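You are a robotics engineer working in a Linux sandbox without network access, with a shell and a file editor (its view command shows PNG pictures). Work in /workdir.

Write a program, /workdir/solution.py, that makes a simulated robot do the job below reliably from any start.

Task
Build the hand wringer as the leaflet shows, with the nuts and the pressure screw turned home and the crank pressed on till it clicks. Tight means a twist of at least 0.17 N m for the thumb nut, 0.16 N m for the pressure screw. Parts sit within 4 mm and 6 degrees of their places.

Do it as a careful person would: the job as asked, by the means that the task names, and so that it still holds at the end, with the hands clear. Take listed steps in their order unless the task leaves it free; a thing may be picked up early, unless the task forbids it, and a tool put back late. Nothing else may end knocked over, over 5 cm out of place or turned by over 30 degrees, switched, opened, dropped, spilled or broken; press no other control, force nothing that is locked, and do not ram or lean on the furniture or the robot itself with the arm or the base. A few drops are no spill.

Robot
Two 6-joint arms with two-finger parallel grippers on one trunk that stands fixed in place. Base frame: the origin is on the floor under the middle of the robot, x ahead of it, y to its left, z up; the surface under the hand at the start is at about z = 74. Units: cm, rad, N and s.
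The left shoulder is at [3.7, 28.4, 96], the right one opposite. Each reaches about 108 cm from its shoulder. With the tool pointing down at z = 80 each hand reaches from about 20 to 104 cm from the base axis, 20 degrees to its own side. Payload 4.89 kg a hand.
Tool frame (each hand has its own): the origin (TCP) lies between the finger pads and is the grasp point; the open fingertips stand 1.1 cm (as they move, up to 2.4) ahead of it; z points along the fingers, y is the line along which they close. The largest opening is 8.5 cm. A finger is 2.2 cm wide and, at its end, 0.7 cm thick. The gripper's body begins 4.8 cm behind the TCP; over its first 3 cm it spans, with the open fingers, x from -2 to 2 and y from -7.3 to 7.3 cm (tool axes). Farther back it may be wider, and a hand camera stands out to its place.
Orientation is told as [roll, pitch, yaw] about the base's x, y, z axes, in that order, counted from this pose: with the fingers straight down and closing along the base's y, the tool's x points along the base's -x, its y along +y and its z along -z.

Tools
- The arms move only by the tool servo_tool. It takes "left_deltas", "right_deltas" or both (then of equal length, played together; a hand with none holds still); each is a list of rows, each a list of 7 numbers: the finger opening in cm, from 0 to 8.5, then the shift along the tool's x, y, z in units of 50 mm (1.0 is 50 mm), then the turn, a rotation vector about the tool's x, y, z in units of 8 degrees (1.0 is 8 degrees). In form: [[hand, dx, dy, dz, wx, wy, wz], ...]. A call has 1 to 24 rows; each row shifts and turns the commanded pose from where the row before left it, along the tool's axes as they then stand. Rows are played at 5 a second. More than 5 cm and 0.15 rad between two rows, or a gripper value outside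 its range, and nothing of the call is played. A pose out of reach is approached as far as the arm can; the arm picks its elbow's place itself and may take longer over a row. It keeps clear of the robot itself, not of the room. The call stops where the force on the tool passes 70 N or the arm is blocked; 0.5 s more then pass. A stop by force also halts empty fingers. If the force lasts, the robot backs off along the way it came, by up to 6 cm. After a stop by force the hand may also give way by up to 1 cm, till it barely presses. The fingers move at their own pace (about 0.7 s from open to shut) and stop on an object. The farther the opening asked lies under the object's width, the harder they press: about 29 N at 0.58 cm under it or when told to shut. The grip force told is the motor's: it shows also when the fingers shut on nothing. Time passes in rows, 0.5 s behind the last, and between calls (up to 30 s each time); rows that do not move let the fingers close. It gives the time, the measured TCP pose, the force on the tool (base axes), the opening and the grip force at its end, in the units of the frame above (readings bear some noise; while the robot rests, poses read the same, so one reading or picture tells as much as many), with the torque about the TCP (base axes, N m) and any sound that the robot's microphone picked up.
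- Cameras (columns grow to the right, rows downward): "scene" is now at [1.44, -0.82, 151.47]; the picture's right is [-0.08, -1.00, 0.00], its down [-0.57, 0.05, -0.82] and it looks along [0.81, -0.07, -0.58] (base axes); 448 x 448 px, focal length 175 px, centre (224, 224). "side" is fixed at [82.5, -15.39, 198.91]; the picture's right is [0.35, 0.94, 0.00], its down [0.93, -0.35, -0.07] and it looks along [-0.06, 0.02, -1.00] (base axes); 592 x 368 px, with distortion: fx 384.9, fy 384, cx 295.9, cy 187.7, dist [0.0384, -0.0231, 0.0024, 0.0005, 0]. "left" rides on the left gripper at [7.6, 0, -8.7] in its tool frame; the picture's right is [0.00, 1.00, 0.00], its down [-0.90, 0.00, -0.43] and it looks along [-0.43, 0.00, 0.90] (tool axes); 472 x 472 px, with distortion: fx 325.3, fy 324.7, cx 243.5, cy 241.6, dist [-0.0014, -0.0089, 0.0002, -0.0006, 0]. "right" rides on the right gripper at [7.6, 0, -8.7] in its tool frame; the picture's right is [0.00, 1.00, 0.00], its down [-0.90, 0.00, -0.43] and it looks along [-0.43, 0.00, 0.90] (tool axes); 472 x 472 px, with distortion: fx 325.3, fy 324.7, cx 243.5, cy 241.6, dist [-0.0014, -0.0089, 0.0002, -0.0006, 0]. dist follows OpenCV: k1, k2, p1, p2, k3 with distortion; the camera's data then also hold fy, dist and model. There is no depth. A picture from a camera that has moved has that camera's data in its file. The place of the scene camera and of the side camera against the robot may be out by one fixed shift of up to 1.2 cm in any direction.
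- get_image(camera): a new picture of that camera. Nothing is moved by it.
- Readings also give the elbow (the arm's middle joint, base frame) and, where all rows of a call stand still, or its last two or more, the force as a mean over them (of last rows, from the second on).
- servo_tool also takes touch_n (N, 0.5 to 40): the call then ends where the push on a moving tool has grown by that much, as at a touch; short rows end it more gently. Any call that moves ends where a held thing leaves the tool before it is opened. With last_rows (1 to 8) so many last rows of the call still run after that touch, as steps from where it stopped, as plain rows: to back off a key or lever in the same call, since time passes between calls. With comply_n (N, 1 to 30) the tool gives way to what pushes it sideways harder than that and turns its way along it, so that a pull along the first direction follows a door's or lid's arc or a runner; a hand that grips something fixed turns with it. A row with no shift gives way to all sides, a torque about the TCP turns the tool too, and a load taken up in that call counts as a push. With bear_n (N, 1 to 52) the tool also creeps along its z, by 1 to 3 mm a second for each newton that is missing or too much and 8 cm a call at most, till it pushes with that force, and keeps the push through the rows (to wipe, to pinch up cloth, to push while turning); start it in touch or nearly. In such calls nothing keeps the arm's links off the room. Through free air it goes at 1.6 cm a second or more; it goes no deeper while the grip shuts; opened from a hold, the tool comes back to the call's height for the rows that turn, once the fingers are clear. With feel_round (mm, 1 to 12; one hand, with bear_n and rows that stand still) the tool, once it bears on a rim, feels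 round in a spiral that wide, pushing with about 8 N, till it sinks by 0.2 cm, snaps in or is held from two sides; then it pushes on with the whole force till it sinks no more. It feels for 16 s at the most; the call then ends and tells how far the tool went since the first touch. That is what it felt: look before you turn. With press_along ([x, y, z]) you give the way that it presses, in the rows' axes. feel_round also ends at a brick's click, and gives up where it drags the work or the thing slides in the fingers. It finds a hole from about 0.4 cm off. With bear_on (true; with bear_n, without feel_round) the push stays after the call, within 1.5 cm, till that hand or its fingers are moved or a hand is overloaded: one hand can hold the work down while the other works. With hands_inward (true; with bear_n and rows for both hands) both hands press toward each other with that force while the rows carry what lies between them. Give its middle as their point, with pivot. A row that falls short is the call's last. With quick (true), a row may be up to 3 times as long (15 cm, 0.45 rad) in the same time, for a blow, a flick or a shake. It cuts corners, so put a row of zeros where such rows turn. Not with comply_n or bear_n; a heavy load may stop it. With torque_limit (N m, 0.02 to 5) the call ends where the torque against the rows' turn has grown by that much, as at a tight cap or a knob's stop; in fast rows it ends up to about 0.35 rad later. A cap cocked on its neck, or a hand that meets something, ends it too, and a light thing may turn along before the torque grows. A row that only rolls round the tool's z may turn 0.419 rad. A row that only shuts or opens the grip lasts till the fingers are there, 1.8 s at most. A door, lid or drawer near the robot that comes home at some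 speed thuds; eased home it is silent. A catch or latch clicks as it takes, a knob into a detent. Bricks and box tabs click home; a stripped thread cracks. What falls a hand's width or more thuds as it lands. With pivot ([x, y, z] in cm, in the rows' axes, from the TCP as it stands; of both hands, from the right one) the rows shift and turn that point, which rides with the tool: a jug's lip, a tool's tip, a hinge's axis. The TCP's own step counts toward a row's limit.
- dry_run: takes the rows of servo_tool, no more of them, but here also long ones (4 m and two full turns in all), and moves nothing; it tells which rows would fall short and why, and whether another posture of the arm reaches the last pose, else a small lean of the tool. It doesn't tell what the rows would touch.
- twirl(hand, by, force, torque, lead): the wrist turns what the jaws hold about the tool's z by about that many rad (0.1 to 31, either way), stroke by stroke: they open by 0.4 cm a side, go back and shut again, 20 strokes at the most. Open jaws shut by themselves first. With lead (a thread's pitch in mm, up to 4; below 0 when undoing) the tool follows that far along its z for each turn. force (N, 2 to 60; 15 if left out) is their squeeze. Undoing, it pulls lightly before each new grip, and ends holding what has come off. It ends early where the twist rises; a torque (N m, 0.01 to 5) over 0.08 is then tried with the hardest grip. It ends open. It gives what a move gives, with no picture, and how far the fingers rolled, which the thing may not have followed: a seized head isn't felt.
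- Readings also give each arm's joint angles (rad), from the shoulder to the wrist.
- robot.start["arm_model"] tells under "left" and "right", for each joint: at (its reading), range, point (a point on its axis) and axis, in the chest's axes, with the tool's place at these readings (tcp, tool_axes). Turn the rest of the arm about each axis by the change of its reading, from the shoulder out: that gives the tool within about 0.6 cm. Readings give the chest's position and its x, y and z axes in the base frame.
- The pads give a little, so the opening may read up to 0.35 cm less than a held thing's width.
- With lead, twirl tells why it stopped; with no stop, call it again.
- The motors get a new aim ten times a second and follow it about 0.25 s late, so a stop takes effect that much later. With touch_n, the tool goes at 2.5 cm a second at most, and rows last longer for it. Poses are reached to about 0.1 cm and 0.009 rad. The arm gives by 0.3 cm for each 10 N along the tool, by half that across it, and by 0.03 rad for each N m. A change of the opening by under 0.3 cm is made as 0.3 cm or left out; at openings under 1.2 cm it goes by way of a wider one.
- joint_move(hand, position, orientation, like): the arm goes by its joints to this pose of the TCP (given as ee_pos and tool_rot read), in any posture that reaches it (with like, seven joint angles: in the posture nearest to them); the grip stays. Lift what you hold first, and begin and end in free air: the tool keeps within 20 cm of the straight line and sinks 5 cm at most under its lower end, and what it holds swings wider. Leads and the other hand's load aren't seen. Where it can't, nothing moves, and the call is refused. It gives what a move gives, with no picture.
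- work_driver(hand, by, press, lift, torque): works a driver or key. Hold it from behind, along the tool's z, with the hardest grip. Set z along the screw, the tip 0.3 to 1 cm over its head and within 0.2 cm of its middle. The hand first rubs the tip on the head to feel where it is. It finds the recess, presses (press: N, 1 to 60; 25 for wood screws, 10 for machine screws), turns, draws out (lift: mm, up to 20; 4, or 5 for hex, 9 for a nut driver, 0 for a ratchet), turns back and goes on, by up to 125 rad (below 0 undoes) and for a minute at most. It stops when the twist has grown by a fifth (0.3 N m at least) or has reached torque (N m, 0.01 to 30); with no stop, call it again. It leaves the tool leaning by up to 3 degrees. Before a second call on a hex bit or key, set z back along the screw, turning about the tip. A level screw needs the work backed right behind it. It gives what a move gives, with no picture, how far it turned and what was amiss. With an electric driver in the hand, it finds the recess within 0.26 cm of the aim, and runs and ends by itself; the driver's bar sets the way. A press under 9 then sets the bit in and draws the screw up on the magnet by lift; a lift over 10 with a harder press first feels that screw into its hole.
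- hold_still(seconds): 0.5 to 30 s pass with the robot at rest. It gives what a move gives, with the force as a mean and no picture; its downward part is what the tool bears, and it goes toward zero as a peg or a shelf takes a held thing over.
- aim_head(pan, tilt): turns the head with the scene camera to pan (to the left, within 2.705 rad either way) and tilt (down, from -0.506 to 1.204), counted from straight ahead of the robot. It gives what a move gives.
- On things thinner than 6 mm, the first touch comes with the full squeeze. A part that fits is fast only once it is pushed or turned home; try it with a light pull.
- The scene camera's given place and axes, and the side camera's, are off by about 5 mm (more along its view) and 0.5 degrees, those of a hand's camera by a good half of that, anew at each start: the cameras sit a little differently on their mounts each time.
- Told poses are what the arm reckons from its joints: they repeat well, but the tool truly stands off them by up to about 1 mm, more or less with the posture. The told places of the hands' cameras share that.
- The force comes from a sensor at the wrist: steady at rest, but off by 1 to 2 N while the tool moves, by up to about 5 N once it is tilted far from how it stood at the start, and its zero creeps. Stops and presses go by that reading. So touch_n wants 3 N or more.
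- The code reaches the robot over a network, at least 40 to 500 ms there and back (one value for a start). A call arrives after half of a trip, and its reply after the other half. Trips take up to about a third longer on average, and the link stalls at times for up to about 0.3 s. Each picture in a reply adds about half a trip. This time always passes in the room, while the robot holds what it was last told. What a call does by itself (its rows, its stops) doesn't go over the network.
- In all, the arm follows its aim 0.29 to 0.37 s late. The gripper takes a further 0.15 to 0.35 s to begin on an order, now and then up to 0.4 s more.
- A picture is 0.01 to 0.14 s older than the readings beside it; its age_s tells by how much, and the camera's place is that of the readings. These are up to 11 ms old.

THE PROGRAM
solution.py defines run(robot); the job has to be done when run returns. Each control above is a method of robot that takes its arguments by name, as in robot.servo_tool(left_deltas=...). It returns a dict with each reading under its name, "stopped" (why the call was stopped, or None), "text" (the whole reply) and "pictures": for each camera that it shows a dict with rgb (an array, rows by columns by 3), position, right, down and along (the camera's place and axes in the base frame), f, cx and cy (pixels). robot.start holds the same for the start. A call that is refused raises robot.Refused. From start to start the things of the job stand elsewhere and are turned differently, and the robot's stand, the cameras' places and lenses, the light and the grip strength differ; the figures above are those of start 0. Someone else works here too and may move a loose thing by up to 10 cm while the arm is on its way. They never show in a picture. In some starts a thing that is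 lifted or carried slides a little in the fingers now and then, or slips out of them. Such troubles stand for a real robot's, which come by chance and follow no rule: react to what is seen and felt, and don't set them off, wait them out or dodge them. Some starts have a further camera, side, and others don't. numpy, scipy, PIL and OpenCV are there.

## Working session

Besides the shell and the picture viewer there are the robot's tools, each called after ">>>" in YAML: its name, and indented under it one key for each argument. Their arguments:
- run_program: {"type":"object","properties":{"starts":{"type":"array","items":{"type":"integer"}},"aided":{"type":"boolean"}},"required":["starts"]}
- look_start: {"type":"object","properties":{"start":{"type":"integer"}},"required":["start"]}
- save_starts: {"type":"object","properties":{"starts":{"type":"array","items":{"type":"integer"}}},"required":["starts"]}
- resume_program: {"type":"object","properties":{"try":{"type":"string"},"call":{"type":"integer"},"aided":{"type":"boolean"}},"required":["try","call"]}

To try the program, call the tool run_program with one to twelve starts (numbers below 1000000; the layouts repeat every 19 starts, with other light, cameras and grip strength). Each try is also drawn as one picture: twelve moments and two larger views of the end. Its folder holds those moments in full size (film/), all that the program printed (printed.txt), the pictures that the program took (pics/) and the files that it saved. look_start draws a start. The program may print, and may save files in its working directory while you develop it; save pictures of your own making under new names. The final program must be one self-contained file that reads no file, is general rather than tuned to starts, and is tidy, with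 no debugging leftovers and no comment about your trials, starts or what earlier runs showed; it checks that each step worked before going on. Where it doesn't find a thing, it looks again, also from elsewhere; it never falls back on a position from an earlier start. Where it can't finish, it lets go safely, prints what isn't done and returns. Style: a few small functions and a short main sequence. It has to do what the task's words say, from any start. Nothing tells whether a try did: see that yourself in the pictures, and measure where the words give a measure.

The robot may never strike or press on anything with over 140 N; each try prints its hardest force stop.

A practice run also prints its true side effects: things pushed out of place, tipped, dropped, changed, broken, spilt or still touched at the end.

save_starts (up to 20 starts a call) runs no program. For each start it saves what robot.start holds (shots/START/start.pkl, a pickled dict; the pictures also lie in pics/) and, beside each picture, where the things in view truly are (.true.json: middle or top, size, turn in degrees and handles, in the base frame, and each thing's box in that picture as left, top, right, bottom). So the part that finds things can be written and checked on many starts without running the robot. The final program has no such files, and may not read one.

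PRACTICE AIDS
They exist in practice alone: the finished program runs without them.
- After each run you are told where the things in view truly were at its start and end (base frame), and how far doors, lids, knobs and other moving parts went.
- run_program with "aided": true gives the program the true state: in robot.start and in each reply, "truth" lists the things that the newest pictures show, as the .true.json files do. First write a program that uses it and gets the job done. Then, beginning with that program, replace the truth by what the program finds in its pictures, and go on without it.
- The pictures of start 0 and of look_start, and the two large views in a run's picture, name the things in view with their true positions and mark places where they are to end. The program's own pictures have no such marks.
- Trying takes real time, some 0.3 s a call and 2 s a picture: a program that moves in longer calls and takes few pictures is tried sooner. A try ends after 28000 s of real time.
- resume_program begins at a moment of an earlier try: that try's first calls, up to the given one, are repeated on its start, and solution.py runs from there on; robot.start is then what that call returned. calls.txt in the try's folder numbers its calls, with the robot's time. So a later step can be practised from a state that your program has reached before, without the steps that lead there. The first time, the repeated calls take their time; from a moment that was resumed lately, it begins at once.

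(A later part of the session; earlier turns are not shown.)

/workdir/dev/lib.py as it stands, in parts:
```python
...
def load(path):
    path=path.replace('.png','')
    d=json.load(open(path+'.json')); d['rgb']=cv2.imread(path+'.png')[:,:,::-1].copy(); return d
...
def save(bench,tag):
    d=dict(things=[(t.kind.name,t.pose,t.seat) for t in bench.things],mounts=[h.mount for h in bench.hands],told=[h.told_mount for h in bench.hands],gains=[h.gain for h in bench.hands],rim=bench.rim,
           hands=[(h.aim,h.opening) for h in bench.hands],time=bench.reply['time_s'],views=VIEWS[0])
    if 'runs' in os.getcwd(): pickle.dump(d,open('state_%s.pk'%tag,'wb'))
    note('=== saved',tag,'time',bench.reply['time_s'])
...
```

View /workdir/dev/tmp/e1.png

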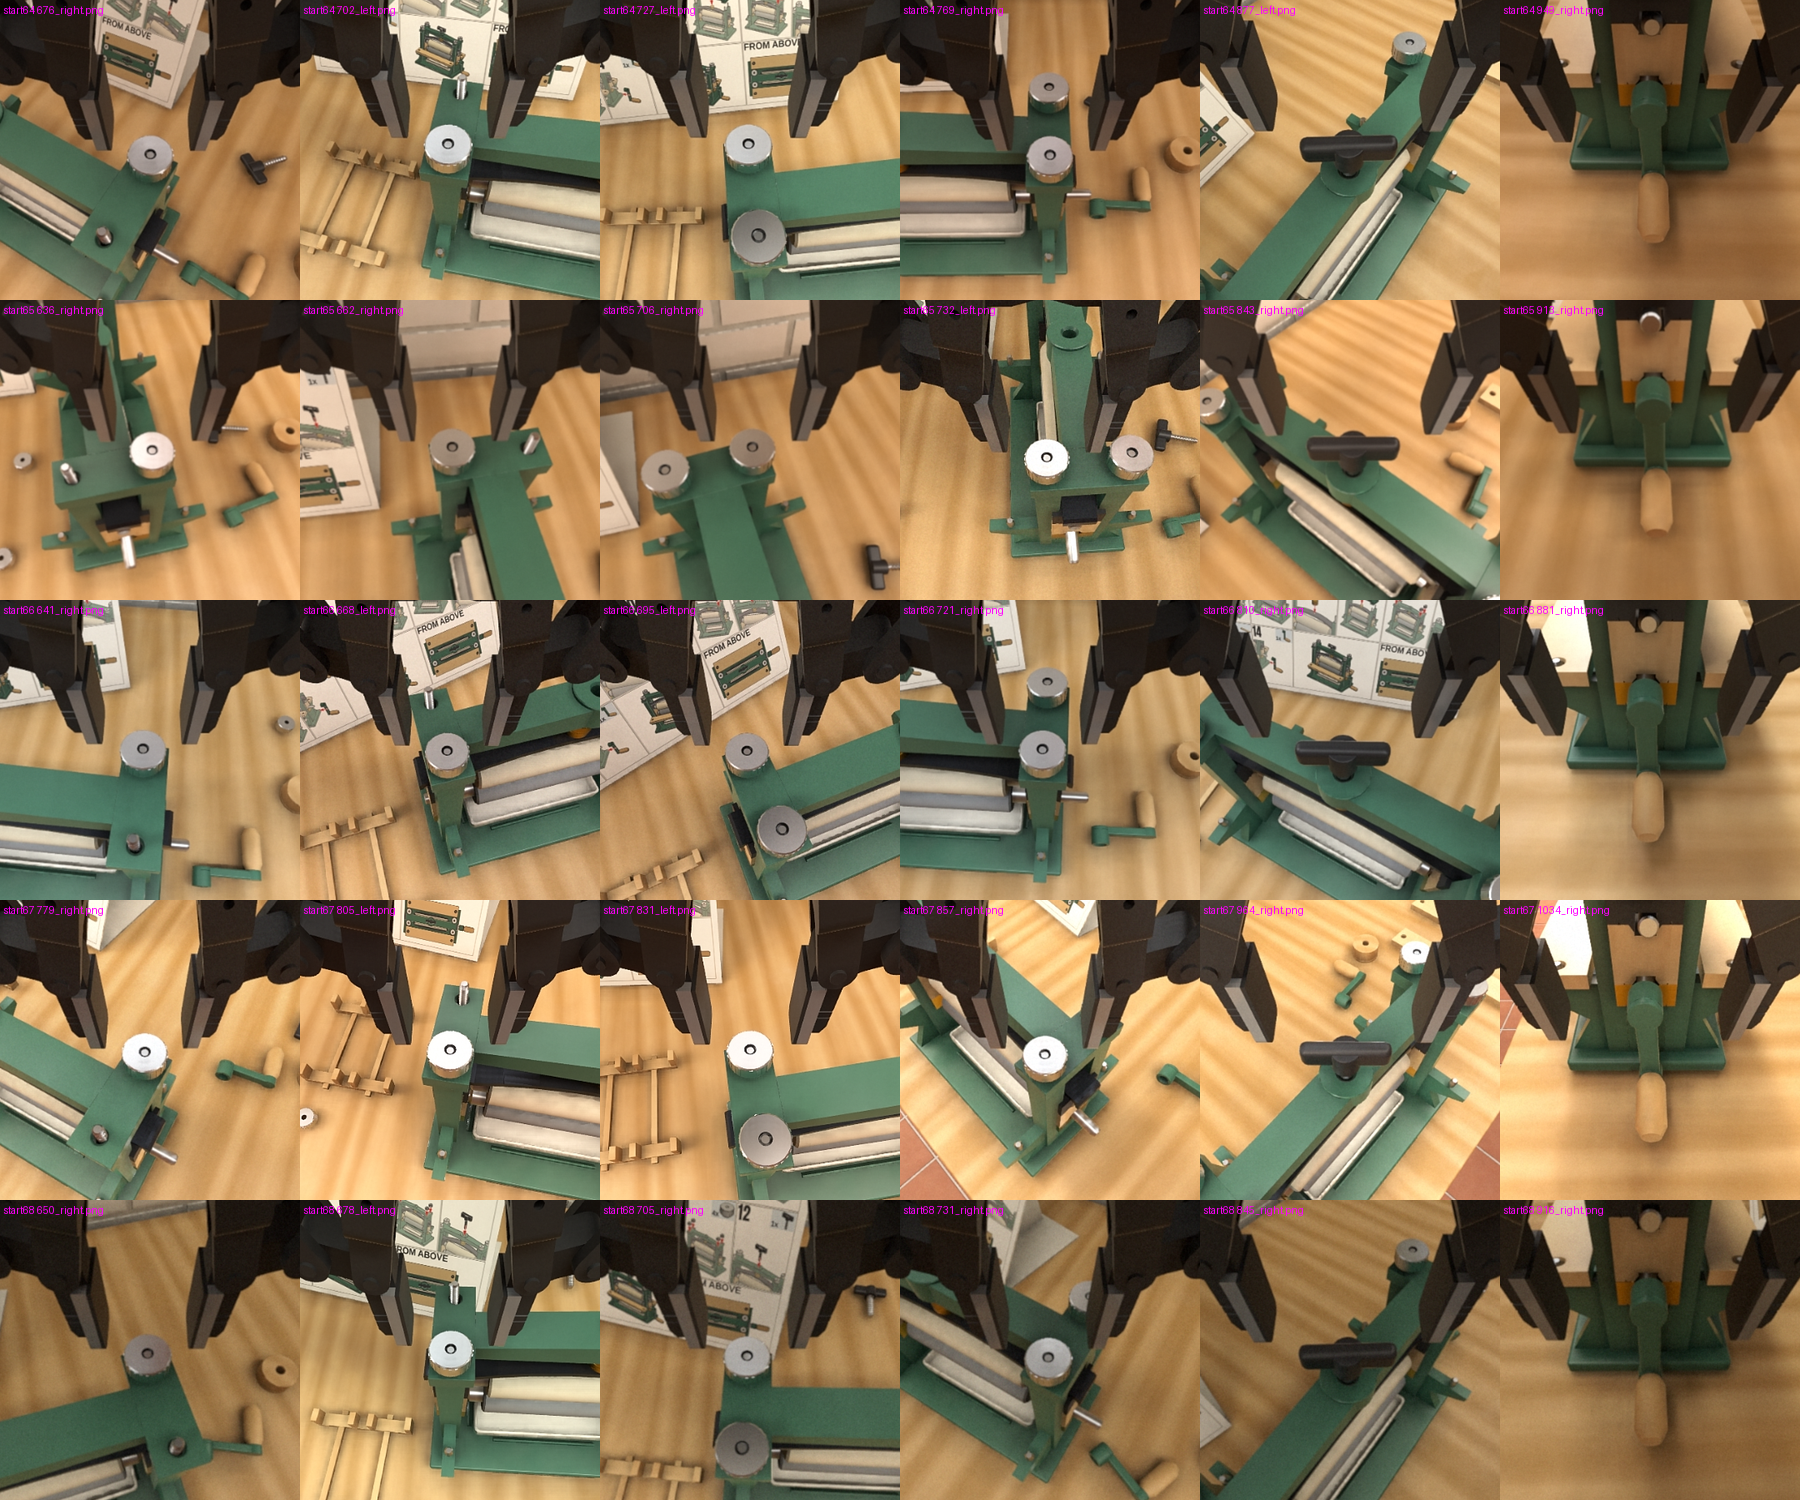

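View /workdir/dev/tmp/e2.png

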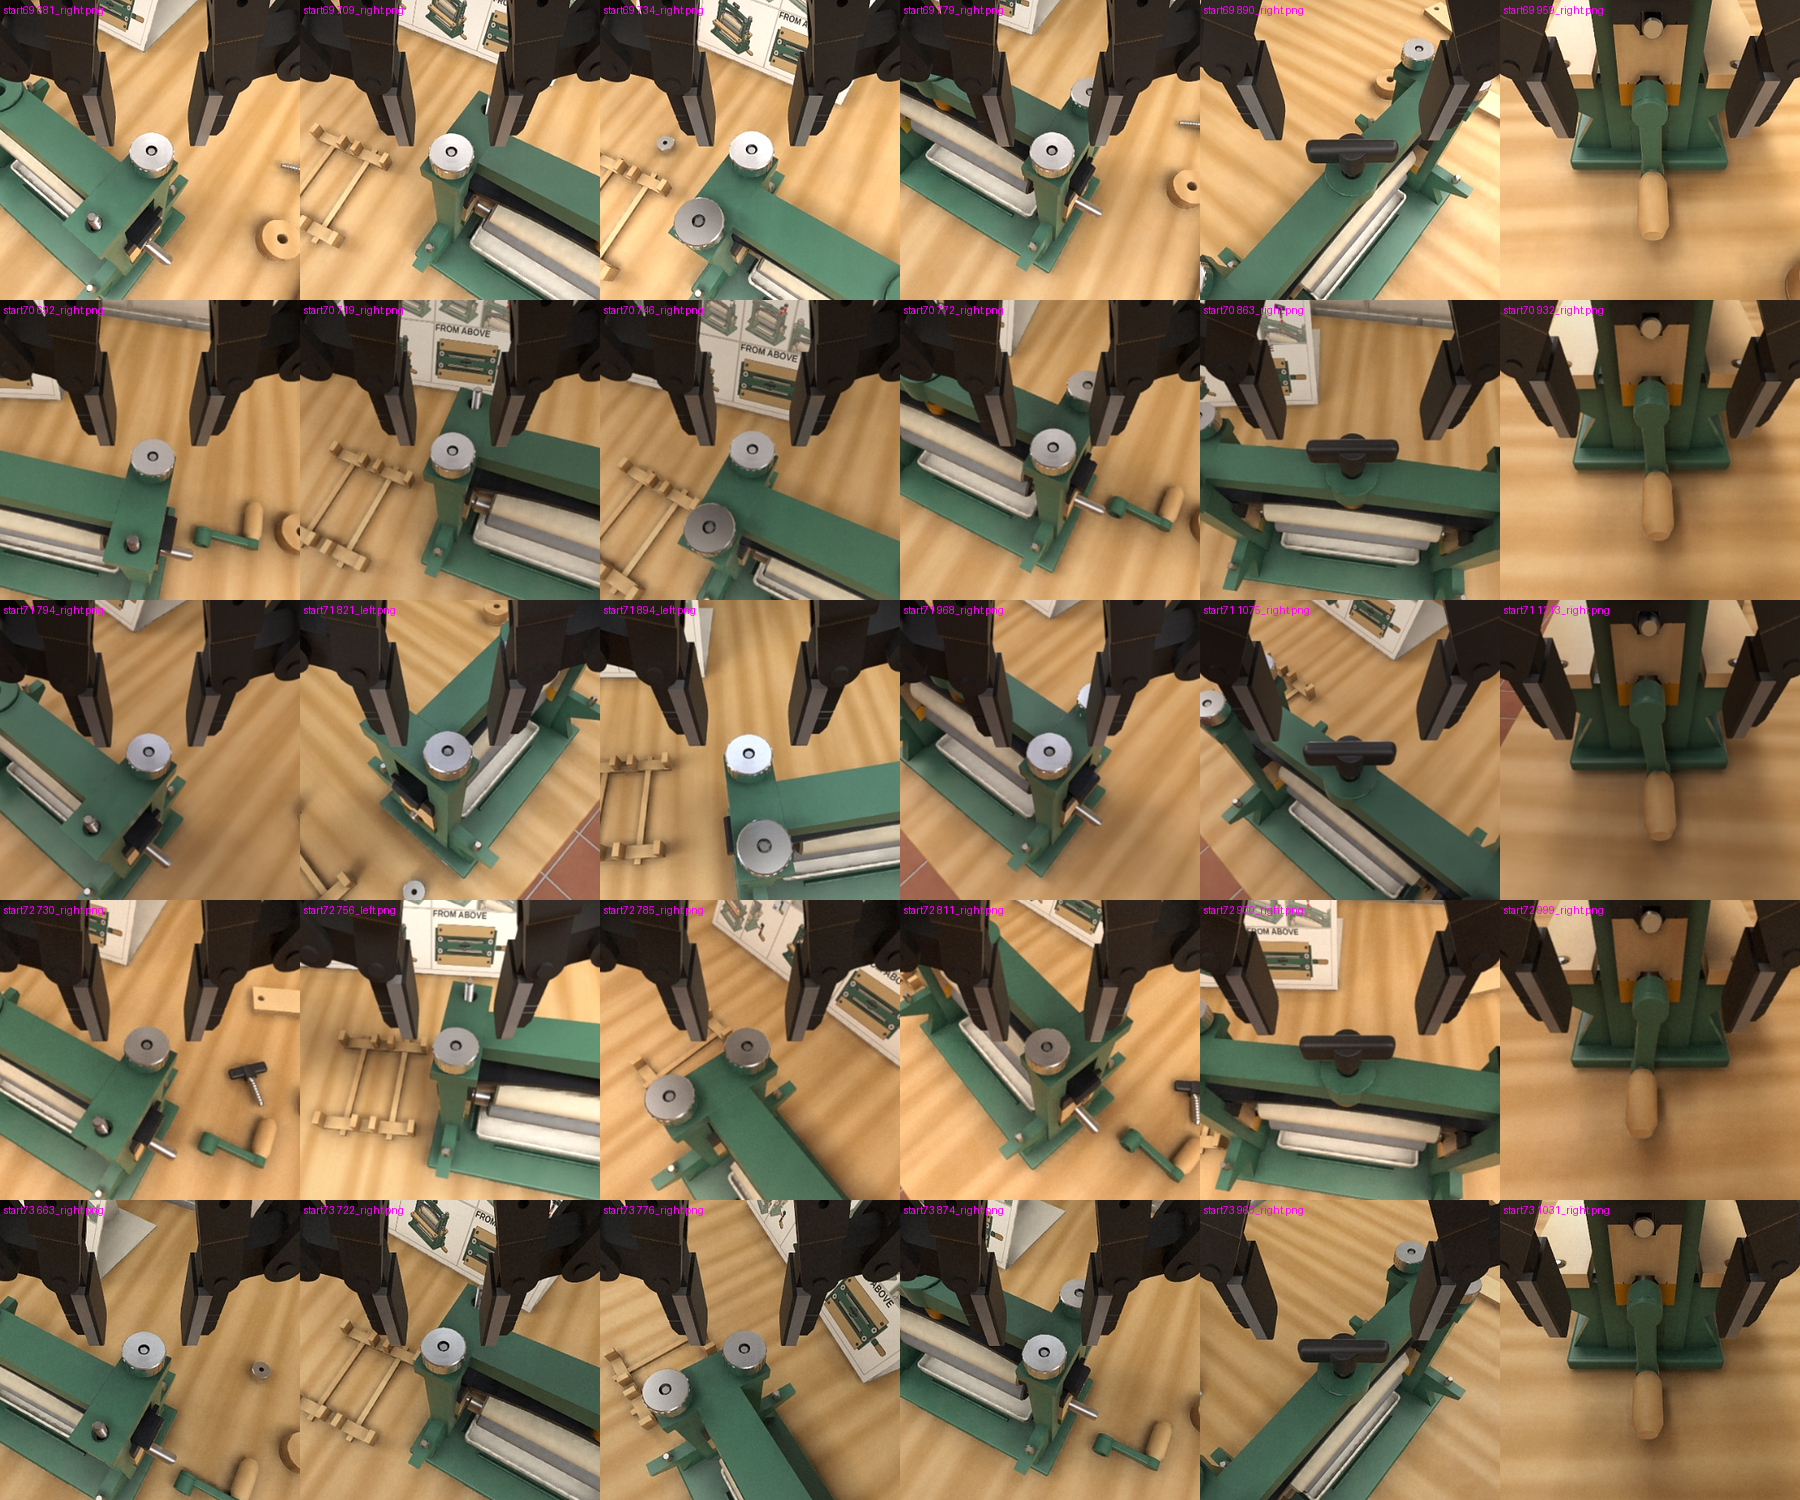

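```bash
cd /workdir && cat > dev/tmp/seq.py <<'E'
import sys, glob, os, json
from PIL import Image, ImageDraw
out, run, lo, hi = sys.argv[1], sys.argv[2], int(sys.argv[3]), int(sys.argv[4])
f=sorted((p for p in glob.glob(f'runs/{run}/pics/*.png') if lo<=int(os.path.basename(p).split('_')[0])<=hi),key=lambda p:int(os.path.basename(p).split('_')[0]))
S=220; C=9
W=Image.new('RGB',(S*C,S*((len(f)+C-1)//C)))
for k,p in enumerate(f):
    im=Image.open(p).convert('RGB').rotate(180).resize((S,S),Image.LANCZOS)
    pos=json.load(open(p[:-3]+'json'))['position']
    ImageDraw.Draw(im).text((4,4),f'{os.path.basename(p)[:-4]} {pos[0]:.0f},{pos[1]:.0f},{pos[2]:.0f}',fill=(255,0,255))
    W.paste(im,(k%C*S,k//C*S))
W.save(out); print(len(f))
E
python3 dev/tmp/seq.py dev/tmp/e1.png 037_start73 630 875
```

```text
53
```

View /workdir/dev/tmp/e1.png

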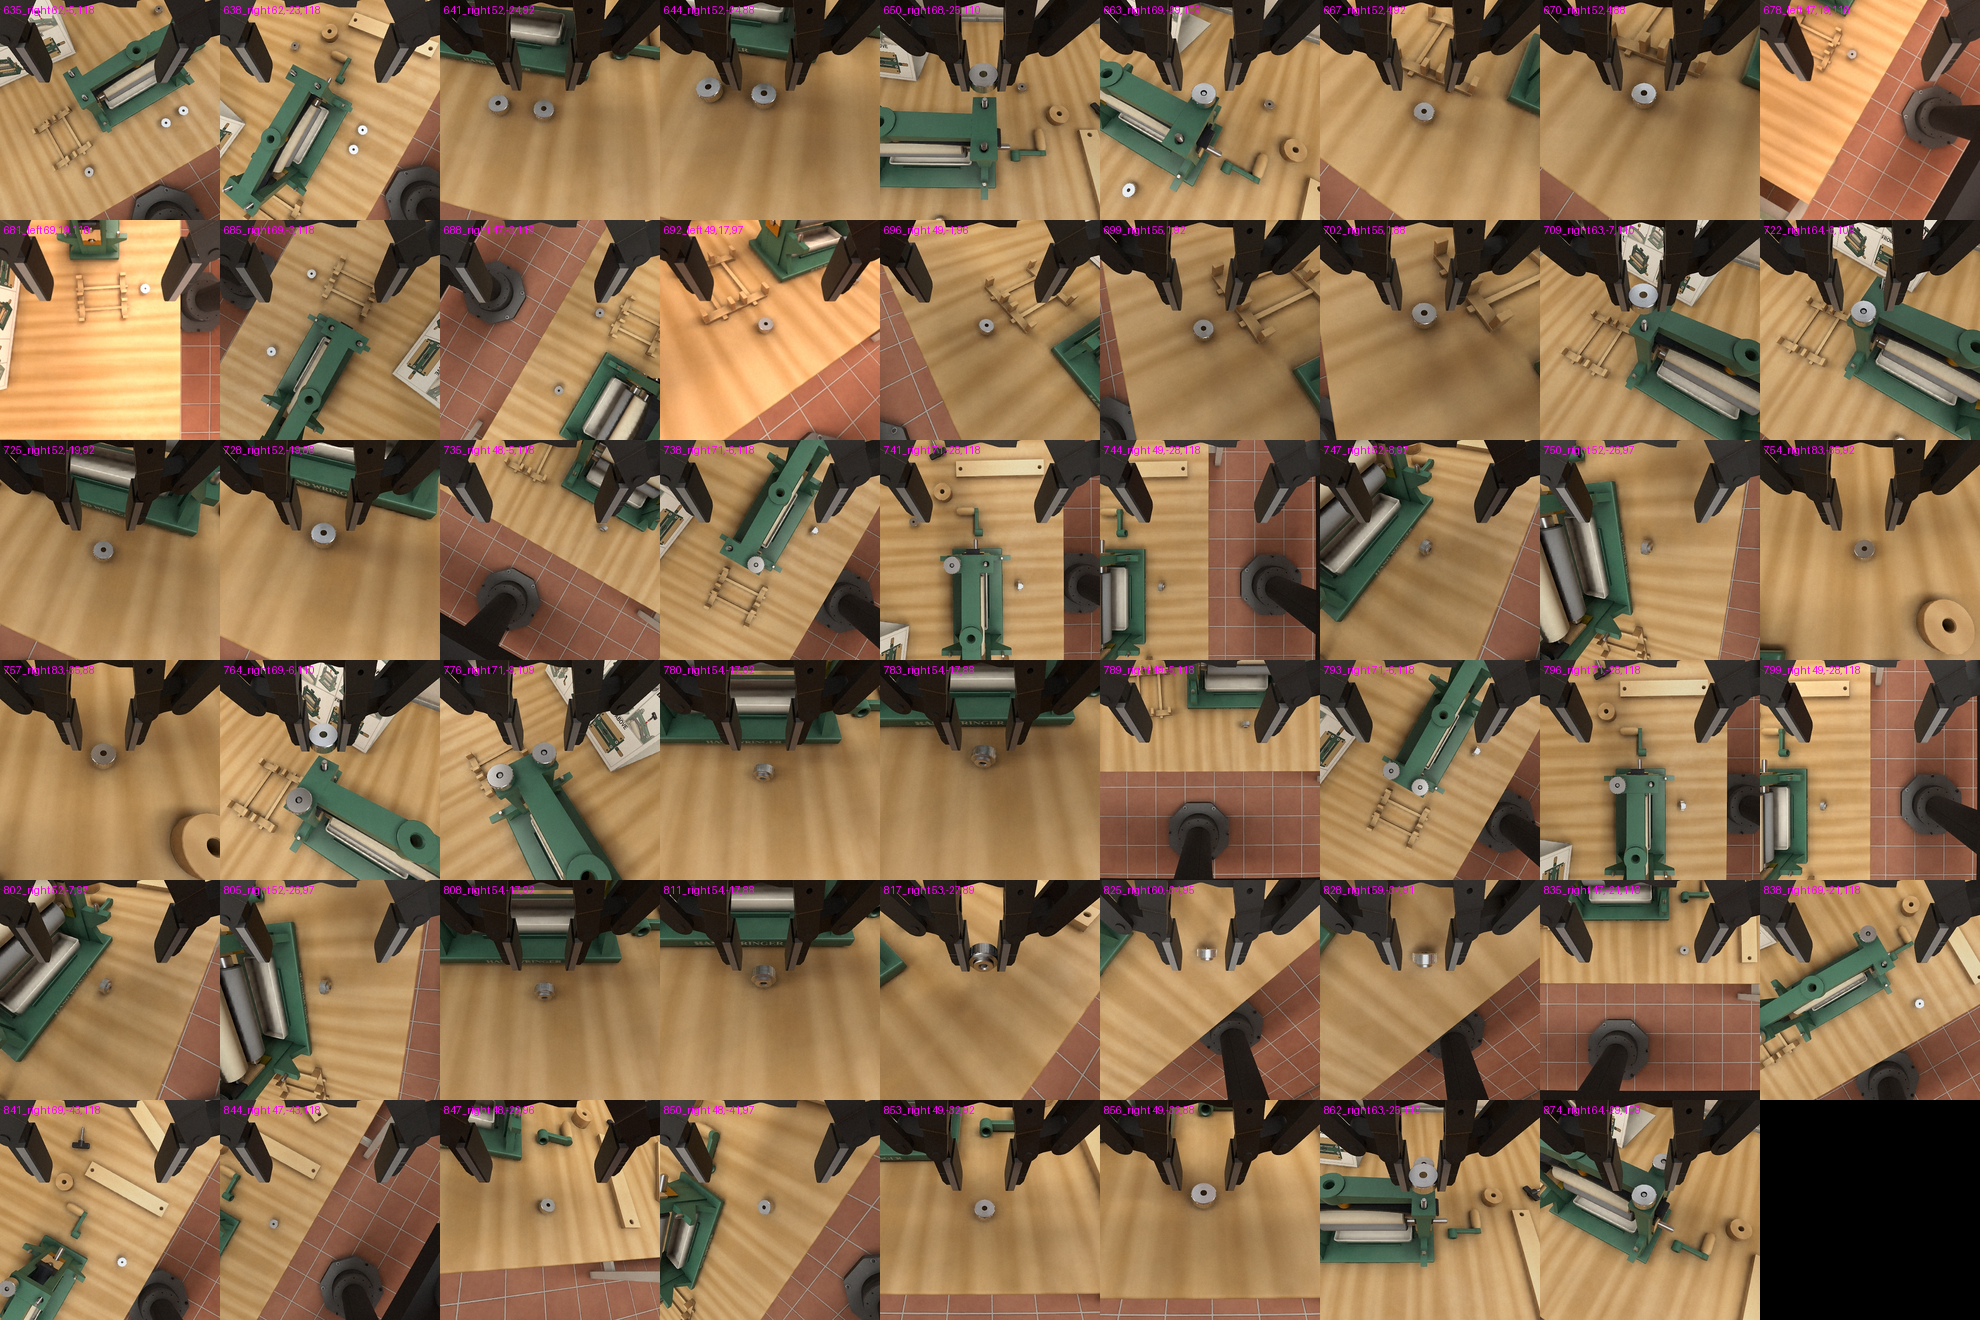

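>>> run_program:
  starts: [74,75,76,77,78,79,80,81,82,83]

```text
start 74: the program ran to its end; ended at 2497 s after 836 calls; force stops 0; side effects: none; picture: runs/038_start74/film.png
truly, at the start (base frame, cm): wringer frame middle [81.3, -4.0, 84.9], turned -90.0 degrees; drip pan middle [67.3, -32.0, 74.9], turned -3.0 degrees; bronze bearing middle [70.7, 40.8, 74.9], turned -71.0 degrees; bronze bearing middle [68.0, -8.7, 74.9], turned 21.0 degrees; middle bearing middle [57.4, -11.1, 75.9], turned 112.0 degrees; middle bearing middle [67.3, -1.2, 75.9], turned 63.0 degrees; top bearing middle [59.6, -3.7, 75.1], turned -125.0 degrees; top bearing middle [66.6, -18.6, 75.1], turned 101.0 degrees; drive roller middle [74.1, 17.0, 76.7], turned 90.0 degrees; top roller middle [72.8, 24.0, 76.7], turned -90.0 degrees; leaf spring middle [72.8, 50.3, 75.6], turned 165.0 degrees; thrust cup middle [67.0, -25.9, 74.7], turned -9.0 degrees; top bridge middle [72.8, 33.1, 75.0], turned -1.0 degrees; feed board middle [69.8, -39.7, 74.5], turned 3.0 degrees; feed board middle [75.8, -49.7, 74.5], turned 173.0 degrees; thumb nut middle [62.4, 11.0, 74.7], turned -70.0 degrees
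truly, at the end (base frame, cm): wringer frame middle [70.0, -6.1, 84.9], turned -90.0 degrees; drip pan middle [70.1, -6.2, 76.5], turned 90.0 degrees; bronze bearing middle [70.0, 5.1, 81.9], turned -90.0 degrees; bronze bearing middle [70.1, -17.3, 81.9], turned 90.0 degrees; middle bearing middle [70.0, 5.1, 84.7], turned 90.0 degrees; middle bearing middle [70.1, -17.3, 84.7], turned 90.0 degrees; top bearing middle [70.0, 5.1, 87.8], turned -90.0 degrees; top bearing middle [70.1, -17.3, 87.7], turned 90.0 degrees; drive roller middle [70.0, -7.3, 82.8], turned 0.0 degrees; top roller middle [70.1, -6.1, 86.6], turned 0.0 degrees; leaf spring middle [70.0, -6.2, 90.0], turned 90.0 degrees; thrust cup middle [70.0, -6.1, 91.7], turned 9.0 degrees; top bridge middle [70.0, -6.1, 94.2], turned -90.0 degrees; feed board middle [76.1, -6.1, 82.8], turned 90.0 degrees; feed board middle [64.0, -6.1, 82.8], turned -90.0 degrees; thumb nut middle [67.6, 5.1, 95.1], turned -63.0 degrees
The wringer is built.

start 75: the program ran to its end; ended at 2356 s after 824 calls; force stops 0; side effects: none; picture: runs/038_start75/film.png
truly, at the start (base frame, cm): wringer frame middle [68.4, 1.5, 84.9], turned -96.0 degrees; drip pan middle [50.1, -27.7, 74.9], turned -1.0 degrees; bronze bearing middle [46.6, 16.0, 74.9], turned 62.0 degrees; bronze bearing middle [41.8, 2.2, 74.9], turned -18.0 degrees; middle bearing middle [44.9, -5.0, 75.9], turned -172.0 degrees; middle bearing middle [41.0, 8.8, 75.9], turned 2.0 degrees; top bearing middle [52.4, 5.5, 75.1], turned 119.0 degrees; top bearing middle [47.6, -17.0, 75.1], turned -35.0 degrees; drive roller middle [60.2, 22.3, 76.7], turned 89.0 degrees; top roller middle [59.1, 29.4, 76.7], turned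 -91.0 degrees; leaf spring middle [61.6, 56.6, 75.6], turned 2.0 degrees; thrust cup middle [55.7, -2.5, 74.7], turned 80.0 degrees; top bridge middle [54.4, 41.7, 75.0], turned -13.0 degrees; feed board middle [57.8, -35.5, 74.5], turned 0.0 degrees; feed board middle [61.6, -52.4, 74.5], turned 90.0 degrees; thumb nut middle [41.4, 21.4, 74.7], turned 103.0 degrees
truly, at the end (base frame, cm): wringer frame middle [67.1, 1.4, 84.9], turned -96.0 degrees; drip pan middle [67.2, 1.4, 76.5], turned 84.0 degrees; bronze bearing middle [68.2, 12.5, 81.9], turned 84.0 degrees; bronze bearing middle [66.0, -9.8, 81.9], turned -96.0 degrees; middle bearing middle [66.0, -9.8, 84.7], turned 84.0 degrees; middle bearing middle [68.2, 12.5, 84.7], turned 84.0 degrees; top bearing middle [68.2, 12.5, 87.7], turned 84.0 degrees; top bearing middle [66.0, -9.8, 87.8], turned -96.0 degrees; drive roller middle [67.0, 0.3, 82.8], turned -6.0 degrees; top roller middle [67.3, 1.5, 86.6], turned 174.0 degrees; leaf spring middle [67.0, 1.5, 90.0], turned -96.0 degrees; thrust cup middle [67.0, 1.4, 91.7], turned 76.0 degrees; top bridge middle [67.0, 1.5, 94.2], turned -96.0 degrees; feed board middle [73.1, 0.8, 82.8], turned 84.0 degrees; feed board middle [61.0, 2.0, 82.8], turned -96.0 degrees; thumb nut middle [63.6, -9.5, 95.1], turned 47.0 degrees
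The wringer is built.

start 76: the program ran to its end; ended at 2631 s after 950 calls; force stops 0; side effects: none; picture: runs/038_start76/film.png
truly, at the start (base frame, cm): wringer frame middle [87.9, -12.1, 84.9], turned -91.0 degrees; drip pan middle [71.1, -41.9, 74.9], turned 5.0 degrees; bronze bearing middle [73.0, -7.0, 74.9], turned -173.0 degrees; bronze bearing middle [65.8, -24.2, 74.9], turned -106.0 degrees; middle bearing middle [61.4, -5.5, 75.9], turned -72.0 degrees; middle bearing middle [61.9, 2.1, 75.9], turned -150.0 degrees; top bearing middle [72.2, -24.5, 75.1], turned -142.0 degrees; top bearing middle [68.6, -31.4, 75.1], turned 71.0 degrees; drive roller middle [80.9, 7.9, 76.7], turned 92.0 degrees; top roller middle [79.4, 14.9, 76.7], turned -88.0 degrees; leaf spring middle [83.9, 40.6, 75.6], turned 171.0 degrees; thrust cup middle [62.5, -34.6, 74.7], turned -179.0 degrees; top bridge middle [77.0, 25.6, 75.0], turned -4.0 degrees; feed board middle [78.3, -49.4, 74.5], turned -1.0 degrees; feed board middle [82.2, -60.9, 74.5], turned 173.0 degrees; thumb nut middle [67.7, -4.8, 74.7], turned -39.0 degrees
truly, at the end (base frame, cm): wringer frame middle [72.8, -12.0, 84.9], turned -91.0 degrees; drip pan middle [72.9, -11.9, 76.5], turned -91.0 degrees; bronze bearing middle [72.6, -23.2, 81.9], turned 89.0 degrees; bronze bearing middle [73.0, -0.8, 81.9], turned -91.0 degrees; middle bearing middle [72.6, -23.2, 84.7], turned -91.0 degrees; middle bearing middle [73.0, -0.8, 84.7], turned -91.0 degrees; top bearing middle [72.6, -23.2, 87.8], turned -91.0 degrees; top bearing middle [73.0, -0.8, 87.7], turned 89.0 degrees; drive roller middle [72.8, -13.2, 82.8], turned -1.0 degrees; top roller middle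 [72.8, -12.1, 86.6], turned -1.0 degrees; leaf spring middle [72.9, -12.2, 89.9], turned -91.0 degrees; thrust cup middle [72.8, -12.2, 91.6], turned -151.0 degrees; top bridge middle [72.9, -12.0, 94.2], turned 89.0 degrees; feed board middle [78.9, -12.2, 82.8], turned 89.0 degrees; feed board middle [66.8, -11.9, 82.8], turned -91.0 degrees; thumb nut middle [75.5, -0.9, 95.1], turned -81.0 degrees
Trouble: the bronze bearing isn't where it was.
The wringer is built.

start 77: the program ran to its end; ended at 2216 s after 809 calls; force stops 0; side effects: none; picture: runs/038_start77/film.png
truly, at the start (base frame, cm): wringer frame middle [68.6, 2.4, 84.9], turned -88.0 degrees; drip pan middle [48.8, -28.8, 74.9], turned 6.0 degrees; bronze bearing middle [46.5, 15.3, 74.9], turned -83.0 degrees; bronze bearing middle [43.5, -18.8, 74.9], turned -106.0 degrees; middle bearing middle [50.5, -10.5, 75.9], turned -165.0 degrees; middle bearing middle [49.5, 9.3, 75.9], turned -81.0 degrees; top bearing middle [42.2, 4.1, 75.1], turned -89.0 degrees; top bearing middle [43.4, -11.9, 75.1], turned -109.0 degrees; drive roller middle [59.1, 22.0, 76.7], turned 90.0 degrees; top roller middle [57.8, 29.0, 76.7], turned -90.0 degrees; leaf spring middle [59.7, 54.5, 75.6], turned 139.0 degrees; thrust cup middle [83.4, -35.8, 74.7], turned 169.0 degrees; top bridge middle [57.2, 38.8, 75.0], turned 1.0 degrees; feed board middle [56.9, -36.7, 74.5], turned -1.0 degrees; feed board middle [64.4, -49.0, 74.5], turned 4.0 degrees; thumb nut middle [39.7, 14.5, 74.7], turned -106.0 degrees
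truly, at the end (base frame, cm): wringer frame middle [68.6, 2.4, 84.9], turned -88.0 degrees; drip pan middle [68.7, 2.3, 76.5], turned 92.0 degrees; bronze bearing middle [68.3, 13.6, 81.9], turned -88.0 degrees; bronze bearing middle [69.0, -8.8, 81.9], turned -88.0 degrees; middle bearing middle [69.0, -8.8, 84.7], turned 91.0 degrees; middle bearing middle [68.3, 13.6, 84.7], turned -88.0 degrees; top bearing middle [68.3, 13.6, 87.8], turned -88.0 degrees; top bearing middle [69.0, -8.8, 87.7], turned -88.0 degrees; drive roller middle [68.6, 1.3, 82.8], turned 2.0 degrees; top roller middle [68.8, 2.3, 86.6], turned -179.0 degrees; leaf spring middle [68.6, 2.4, 90.0], turned 91.0 degrees; thrust cup middle [68.6, 2.3, 91.7], turned -149.0 degrees; top bridge middle [68.6, 2.3, 94.2], turned -89.0 degrees; feed board middle [74.7, 2.5, 82.8], turned 92.0 degrees; feed board middle [62.6, 2.2, 82.8], turned 92.0 degrees; thumb nut middle [70.8, 13.7, 95.1], turned -97.0 degrees
Trouble: the top bearing isn't where it was.
The wringer is built.

start 78: the program ran to its end; ended at 2051 s after 790 calls; force stops 0; side effects: none; picture: runs/038_start78/film.png
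truly, at the start (base frame, cm): wringer frame middle [70.7, -18.7, 84.9], turned -88.0 degrees; drip pan middle [94.8, -47.3, 74.9], turned 95.0 degrees; bronze bearing middle [52.3, -17.7, 74.9], turned -20.0 degrees; bronze bearing middle [45.8, -17.3, 74.9], turned -159.0 degrees; middle bearing middle [59.3, -46.8, 75.9], turned -13.0 degrees; middle bearing middle [46.5, 0.1, 75.9], turned 85.0 degrees; top bearing middle [48.2, -9.0, 75.1], turned -83.0 degrees; top bearing middle [50.0, -46.8, 75.1], turned -108.0 degrees; drive roller middle [65.8, 1.2, 76.7], turned 97.0 degrees; top roller middle [63.7, 8.1, 76.7], turned -83.0 degrees; leaf spring middle [62.7, 29.7, 75.6], turned 10.0 degrees; thrust cup middle [82.0, -41.5, 74.7], turned -130.0 degrees; top bridge middle [61.8, 17.9, 75.0], turned -2.0 degrees; feed board middle [64.8, -55.1, 74.5], turned -179.0 degrees; feed board middle [68.7, -66.7, 74.5], turned -23.0 degrees; thumb nut middle [53.8, -10.1, 74.7], turned 64.0 degrees
truly, at the end (base frame, cm): wringer frame middle [70.7, -18.7, 84.9], turned -88.0 degrees; drip pan middle [70.8, -18.8, 76.5], turned -88.0 degrees; bronze bearing middle [71.1, -29.9, 81.9], turned -89.0 degrees; bronze bearing middle [70.4, -7.5, 81.9], turned -88.0 degrees; middle bearing middle [71.1, -29.9, 84.7], turned 92.0 degrees; middle bearing middle [70.4, -7.5, 84.7], turned 91.0 degrees; top bearing middle [70.4, -7.5, 87.7], turned -88.0 degrees; top bearing middle [71.1, -29.9, 87.7], turned -88.0 degrees; drive roller middle [70.8, -19.9, 82.8], turned 2.0 degrees; top roller middle [70.6, -18.8, 86.6], turned 2.0 degrees; leaf spring middle [70.7, -18.8, 89.9], turned -88.0 degrees; thrust cup middle [70.7, -18.7, 91.6], turned -118.0 degrees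; top bridge middle [70.8, -18.8, 94.2], turned 92.0 degrees; feed board middle [76.8, -18.6, 82.8], turned -88.0 degrees; feed board middle [64.7, -18.9, 82.8], turned 92.0 degrees; thumb nut middle [72.9, -7.5, 95.1], turned 59.0 degrees
The wringer is built.

start 79: the program ran to its end; ended at 2587 s after 904 calls; force stops 0; side effects: none; picture: runs/038_start79/film.png
truly, at the start (base frame, cm): wringer frame middle [83.1, -18.2, 84.9], turned -84.0 degrees; drip pan middle [66.4, -46.5, 74.9], turned -10.0 degrees; bronze bearing middle [57.2, 1.8, 74.9], turned -3.0 degrees; bronze bearing middle [56.1, 9.4, 74.9], turned -139.0 degrees; middle bearing middle [59.6, -17.3, 75.9], turned -20.0 degrees; middle bearing middle [67.0, -13.1, 75.9], turned 79.0 degrees; top bearing middle [68.5, -29.4, 75.1], turned 96.0 degrees; top bearing middle [57.1, -37.5, 75.1], turned -159.0 degrees; drive roller middle [74.6, 2.5, 76.7], turned 90.0 degrees; top roller middle [73.4, 9.6, 76.7], turned -90.0 degrees; leaf spring middle [72.3, 35.7, 75.6], turned 13.0 degrees; thrust cup middle [91.3, -40.4, 74.7], turned 72.0 degrees; top bridge middle [74.5, 19.0, 75.0], turned -1.0 degrees; feed board middle [72.8, -55.5, 74.5], turned 0.0 degrees; feed board middle [84.0, -68.1, 74.5], turned -158.0 degrees; thumb nut middle [59.9, -9.7, 74.7], turned -97.0 degrees
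truly, at the end (base frame, cm): wringer frame middle [74.0, -18.2, 84.9], turned -84.0 degrees; drip pan middle [74.1, -18.1, 76.5], turned 96.0 degrees; bronze bearing middle [75.2, -29.3, 81.9], turned -84.0 degrees; bronze bearing middle [72.8, -7.0, 81.9], turned -84.0 degrees; middle bearing middle [72.8, -7.0, 84.7], turned -84.0 degrees; middle bearing middle [75.2, -29.3, 84.7], turned 96.0 degrees; top bearing middle [75.2, -29.3, 87.7], turned 96.0 degrees; top bearing middle [72.8, -7.0, 87.7], turned -84.0 degrees; drive roller middle [74.1, -19.3, 82.8], turned 6.0 degrees; top roller middle [73.9, -18.2, 86.6], turned 6.0 degrees; leaf spring middle [73.9, -18.3, 89.9], turned -84.0 degrees; thrust cup middle [73.9, -18.2, 91.6], turned 99.0 degrees; top bridge middle [74.0, -18.3, 94.2], turned 96.0 degrees; feed board middle [80.0, -17.6, 82.8], turned -84.0 degrees; feed board middle [67.9, -18.8, 82.8], turned -84.0 degrees; thumb nut middle [70.4, -7.3, 95.1], turned -119.0 degrees
Trouble: the top bearing slipped out of the fingers.
Trouble: the crank slipped out of the fingers.
The wringer is built.

start 80: the program ran to its end; ended at 2514 s after 993 calls; force stops 0; side effects: none; picture: runs/038_start80/film.png
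truly, at the start (base frame, cm): wringer frame middle [82.7, -18.1, 84.9], turned -98.0 degrees; drip pan middle [61.6, -46.4, 74.9], turned -177.0 degrees; bronze bearing middle [56.8, -4.9, 74.9], turned -109.0 degrees; bronze bearing middle [60.3, -17.5, 74.9], turned -74.0 degrees; middle bearing middle [58.2, -25.4, 75.9], turned -91.0 degrees; middle bearing middle [65.3, -6.8, 75.9], turned 167.0 degrees; top bearing middle [67.1, -22.7, 75.1], turned -11.0 degrees; top bearing middle [56.3, -33.3, 75.1], turned -105.0 degrees; drive roller middle [70.4, 1.6, 76.7], turned 91.0 degrees; top roller middle [69.1, 8.7, 76.7], turned -89.0 degrees; leaf spring middle [76.7, 35.6, 75.6], turned 165.0 degrees; thrust cup middle [66.2, -30.9, 74.7], turned 15.0 degrees; top bridge middle [76.9, 17.8, 75.0], turned 2.0 degrees; feed board middle [70.7, -54.1, 74.5], turned 2.0 degrees; feed board middle [73.8, -71.5, 74.5], turned 48.0 degrees; thumb nut middle [76.8, 25.0, 74.7], turned -87.0 degrees
truly, at the end (base frame, cm): wringer frame middle [75.7, -20.0, 84.9], turned -97.0 degrees; drip pan middle [75.8, -19.9, 76.5], turned -97.0 degrees; bronze bearing middle [77.1, -8.9, 81.9], turned 82.0 degrees; bronze bearing middle [74.2, -31.1, 81.9], turned -98.0 degrees; middle bearing middle [74.2, -31.1, 84.7], turned -98.0 degrees; middle bearing middle [77.1, -8.9, 84.7], turned 82.0 degrees; top bearing middle [74.2, -31.1, 87.7], turned -98.0 degrees; top bearing middle [77.1, -8.9, 87.8], turned -97.0 degrees; drive roller middle [75.5, -21.2, 82.8], turned -8.0 degrees; top roller middle [75.5, -19.9, 86.6], turned -7.0 degrees; leaf spring middle [75.7, -20.1, 90.0], turned -97.0 degrees; thrust cup middle [75.8, -20.1, 91.7], turned 35.0 degrees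; top bridge middle [75.6, -20.0, 94.2], turned 83.0 degrees; feed board middle [81.7, -20.8, 82.8], turned 83.0 degrees; feed board middle [69.7, -19.2, 82.8], turned 83.0 degrees; thumb nut middle [71.8, -30.8, 95.1], turned -133.0 degrees
Trouble: the bronze bearing slipped out of the fingers.
Trouble: the bronze bearing slipped out of the fingers.
Trouble: the feed board isn't where it was.
The wringer is built.

start 81: the program ran to its end; ended at 2297 s after 833 calls; force stops 0; side effects: none; picture: runs/038_start81/film.png
truly, at the start (base frame, cm): wringer frame middle [67.4, -8.6, 84.9], turned -91.0 degrees; drip pan middle [49.2, -38.4, 74.9], turned 2.0 degrees; bronze bearing middle [47.7, 4.0, 74.9], turned -87.0 degrees; bronze bearing middle [51.1, -13.2, 74.9], turned 99.0 degrees; middle bearing middle [49.7, -25.8, 75.9], turned -104.0 degrees; middle bearing middle [56.4, -28.8, 75.9], turned -140.0 degrees; top bearing middle [48.4, -3.4, 75.1], turned 49.0 degrees; top bearing middle [48.3, -31.9, 75.1], turned 82.0 degrees; drive roller middle [59.1, 11.2, 76.7], turned 90.0 degrees; top roller middle [57.9, 18.3, 76.7], turned -90.0 degrees; leaf spring middle [52.9, 42.4, 75.6], turned -169.0 degrees; thrust cup middle [39.4, -25.8, 74.7], turned 14.0 degrees; top bridge middle [57.4, 27.8, 75.0], turned 2.0 degrees; feed board middle [57.8, -45.5, 74.5], turned 0.0 degrees; feed board middle [55.2, -56.5, 74.5], turned 175.0 degrees; thumb nut middle [42.1, 3.0, 74.7], turned 34.0 degrees
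truly, at the end (base frame, cm): wringer frame middle [67.4, -8.6, 84.9], turned -91.0 degrees; drip pan middle [67.3, -8.6, 76.5], turned 89.0 degrees; bronze bearing middle [67.6, 2.7, 81.9], turned -91.0 degrees; bronze bearing middle [67.2, -19.8, 81.9], turned 89.0 degrees; middle bearing middle [67.6, 2.6, 84.7], turned -91.0 degrees; middle bearing middle [67.2, -19.8, 84.7], turned -91.0 degrees; top bearing middle [67.6, 2.6, 87.7], turned 89.0 degrees; top bearing middle [67.2, -19.8, 87.7], turned 89.0 degrees; drive roller middle [67.4, -9.7, 82.8], turned -1.0 degrees; top roller middle [67.5, -8.5, 86.6], turned 179.0 degrees; leaf spring middle [67.3, -8.5, 89.9], turned 89.0 degrees; thrust cup middle [67.3, -8.5, 91.6], turned 38.0 degrees; top bridge middle [67.4, -8.5, 94.2], turned -91.0 degrees; feed board middle [73.4, -8.6, 82.8], turned 89.0 degrees; feed board middle [61.4, -8.5, 82.8], turned -91.0 degrees; thumb nut middle [65.2, 2.7, 95.1], turned -1.0 degrees
Trouble: the drip pan isn't where it was.
The wringer is built.

start 82: the program ran to its end; ended at 2201 s after 827 calls; force stops 0; side effects: none; picture: runs/038_start82/film.png
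truly, at the start (base frame, cm): wringer frame middle [77.9, -23.9, 84.9], turned 178.0 degrees; drip pan middle [52.1, -47.4, 74.9], turned 3.0 degrees; bronze bearing middle [41.6, 3.1, 74.9], turned -172.0 degrees; bronze bearing middle [52.1, -28.9, 74.9], turned 69.0 degrees; middle bearing middle [56.5, -9.3, 75.9], turned -147.0 degrees; middle bearing middle [42.8, -12.2, 75.9], turned 173.0 degrees; top bearing middle [58.7, -21.2, 75.1], turned -106.0 degrees; top bearing middle [52.8, -35.0, 75.1], turned -101.0 degrees; drive roller middle [60.8, 1.5, 76.7], turned 90.0 degrees; top roller middle [59.5, 8.6, 76.7], turned -90.0 degrees; leaf spring middle [64.2, 30.0, 75.6], turned 7.0 degrees; thrust cup middle [50.3, -17.1, 74.7], turned -155.0 degrees; top bridge middle [57.8, 18.2, 75.0], turned 0.0 degrees; feed board middle [55.2, -55.3, 74.5], turned 1.0 degrees; feed board middle [56.1, -70.3, 74.5], turned -44.0 degrees; thumb nut middle [42.2, -30.5, 74.7], turned 90.0 degrees
truly, at the end (base frame, cm): wringer frame middle [76.4, -25.2, 84.9], turned 180.0 degrees; drip pan middle [76.5, -25.1, 76.5], turned 0.0 degrees; bronze bearing middle [87.7, -25.2, 81.9], turned 180.0 degrees; bronze bearing middle [65.2, -25.2, 81.9], turned 180.0 degrees; middle bearing middle [65.2, -25.2, 84.7], turned 0.0 degrees; middle bearing middle [87.6, -25.2, 84.7], turned 180.0 degrees; top bearing middle [65.2, -25.2, 87.8], turned 0.0 degrees; top bearing middle [87.6, -25.2, 87.7], turned 0.0 degrees; drive roller middle [75.3, -25.1, 82.8], turned -90.0 degrees; top roller middle [76.4, -25.1, 86.6], turned -90.0 degrees; leaf spring middle [76.3, -25.1, 90.0], turned 0.0 degrees; thrust cup middle [76.3, -25.2, 91.7], turned -172.0 degrees; top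 bridge middle [76.3, -25.2, 94.2], turned 0.0 degrees; feed board middle [76.5, -31.2, 82.8], turned 0.0 degrees; feed board middle [76.5, -19.1, 82.8], turned 0.0 degrees; thumb nut middle [65.2, -27.6, 95.1], turned 79.0 degrees
The wringer is built.

start 83: the program ran to its end; ended at 2726 s after 1049 calls; force stops 0; side effects: none; picture: runs/038_start83/film.png
truly, at the start (base frame, cm): wringer frame middle [74.3, 2.2, 84.9], turned -88.0 degrees; drip pan middle [56.0, -27.0, 74.9], turned 2.0 degrees; bronze bearing middle [60.3, -7.5, 74.9], turned -86.0 degrees; bronze bearing middle [54.9, -18.3, 74.9], turned 138.0 degrees; middle bearing middle [47.1, -8.4, 75.9], turned -88.0 degrees; middle bearing middle [49.2, 8.5, 75.9], turned -98.0 degrees; top bearing middle [53.8, 2.9, 75.1], turned -80.0 degrees; top bearing middle [48.3, -13.6, 75.1], turned 113.0 degrees; drive roller middle [66.6, 22.2, 76.7], turned 88.0 degrees; top roller middle [65.7, 29.3, 76.7], turned -92.0 degrees; leaf spring middle [67.2, 53.1, 75.6], turned 146.0 degrees; thrust cup middle [49.0, -3.3, 74.7], turned -119.0 degrees; top bridge middle [69.7, 37.6, 75.0], turned -1.0 degrees; feed board middle [61.2, -37.4, 74.5], turned 3.0 degrees; feed board middle [59.2, -50.8, 74.5], turned 174.0 degrees; thumb nut middle [46.2, 20.2, 74.7], turned -100.0 degrees
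truly, at the end (base frame, cm): wringer frame middle [67.1, 2.4, 84.9], turned -88.0 degrees; drip pan middle [67.2, 2.5, 76.5], turned 92.0 degrees; bronze bearing middle [66.6, 13.6, 81.9], turned -88.0 degrees; bronze bearing middle [67.5, -8.8, 81.9], turned 92.0 degrees; middle bearing middle [67.5, -8.8, 84.7], turned -88.0 degrees; middle bearing middle [66.6, 13.6, 84.7], turned 92.0 degrees; top bearing middle [67.5, -8.8, 87.7], turned -88.0 degrees; top bearing middle [66.6, 13.6, 87.7], turned 92.0 degrees; drive roller middle [67.1, 1.3, 82.8], turned 2.0 degrees; top roller middle [67.1, 2.3, 86.6], turned -177.0 degrees; leaf spring middle [67.0, 2.5, 89.9], turned 92.0 degrees; thrust cup middle [67.1, 2.4, 91.6], turned -123.0 degrees; top bridge middle [67.0, 2.4, 94.2], turned -88.0 degrees; feed board middle [73.1, 2.7, 82.8], turned 92.0 degrees; feed board middle [61.0, 2.2, 82.8], turned -88.0 degrees; thumb nut middle [69.1, 13.7, 95.1], turned -148.0 degrees
Trouble: the bronze bearing isn't where it was.
Trouble: the bronze bearing slipped out of the fingers.
Trouble: the middle bearing slipped out of the fingers.
Trouble: the feed board slipped out of the fingers.
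The wringer is built.
```

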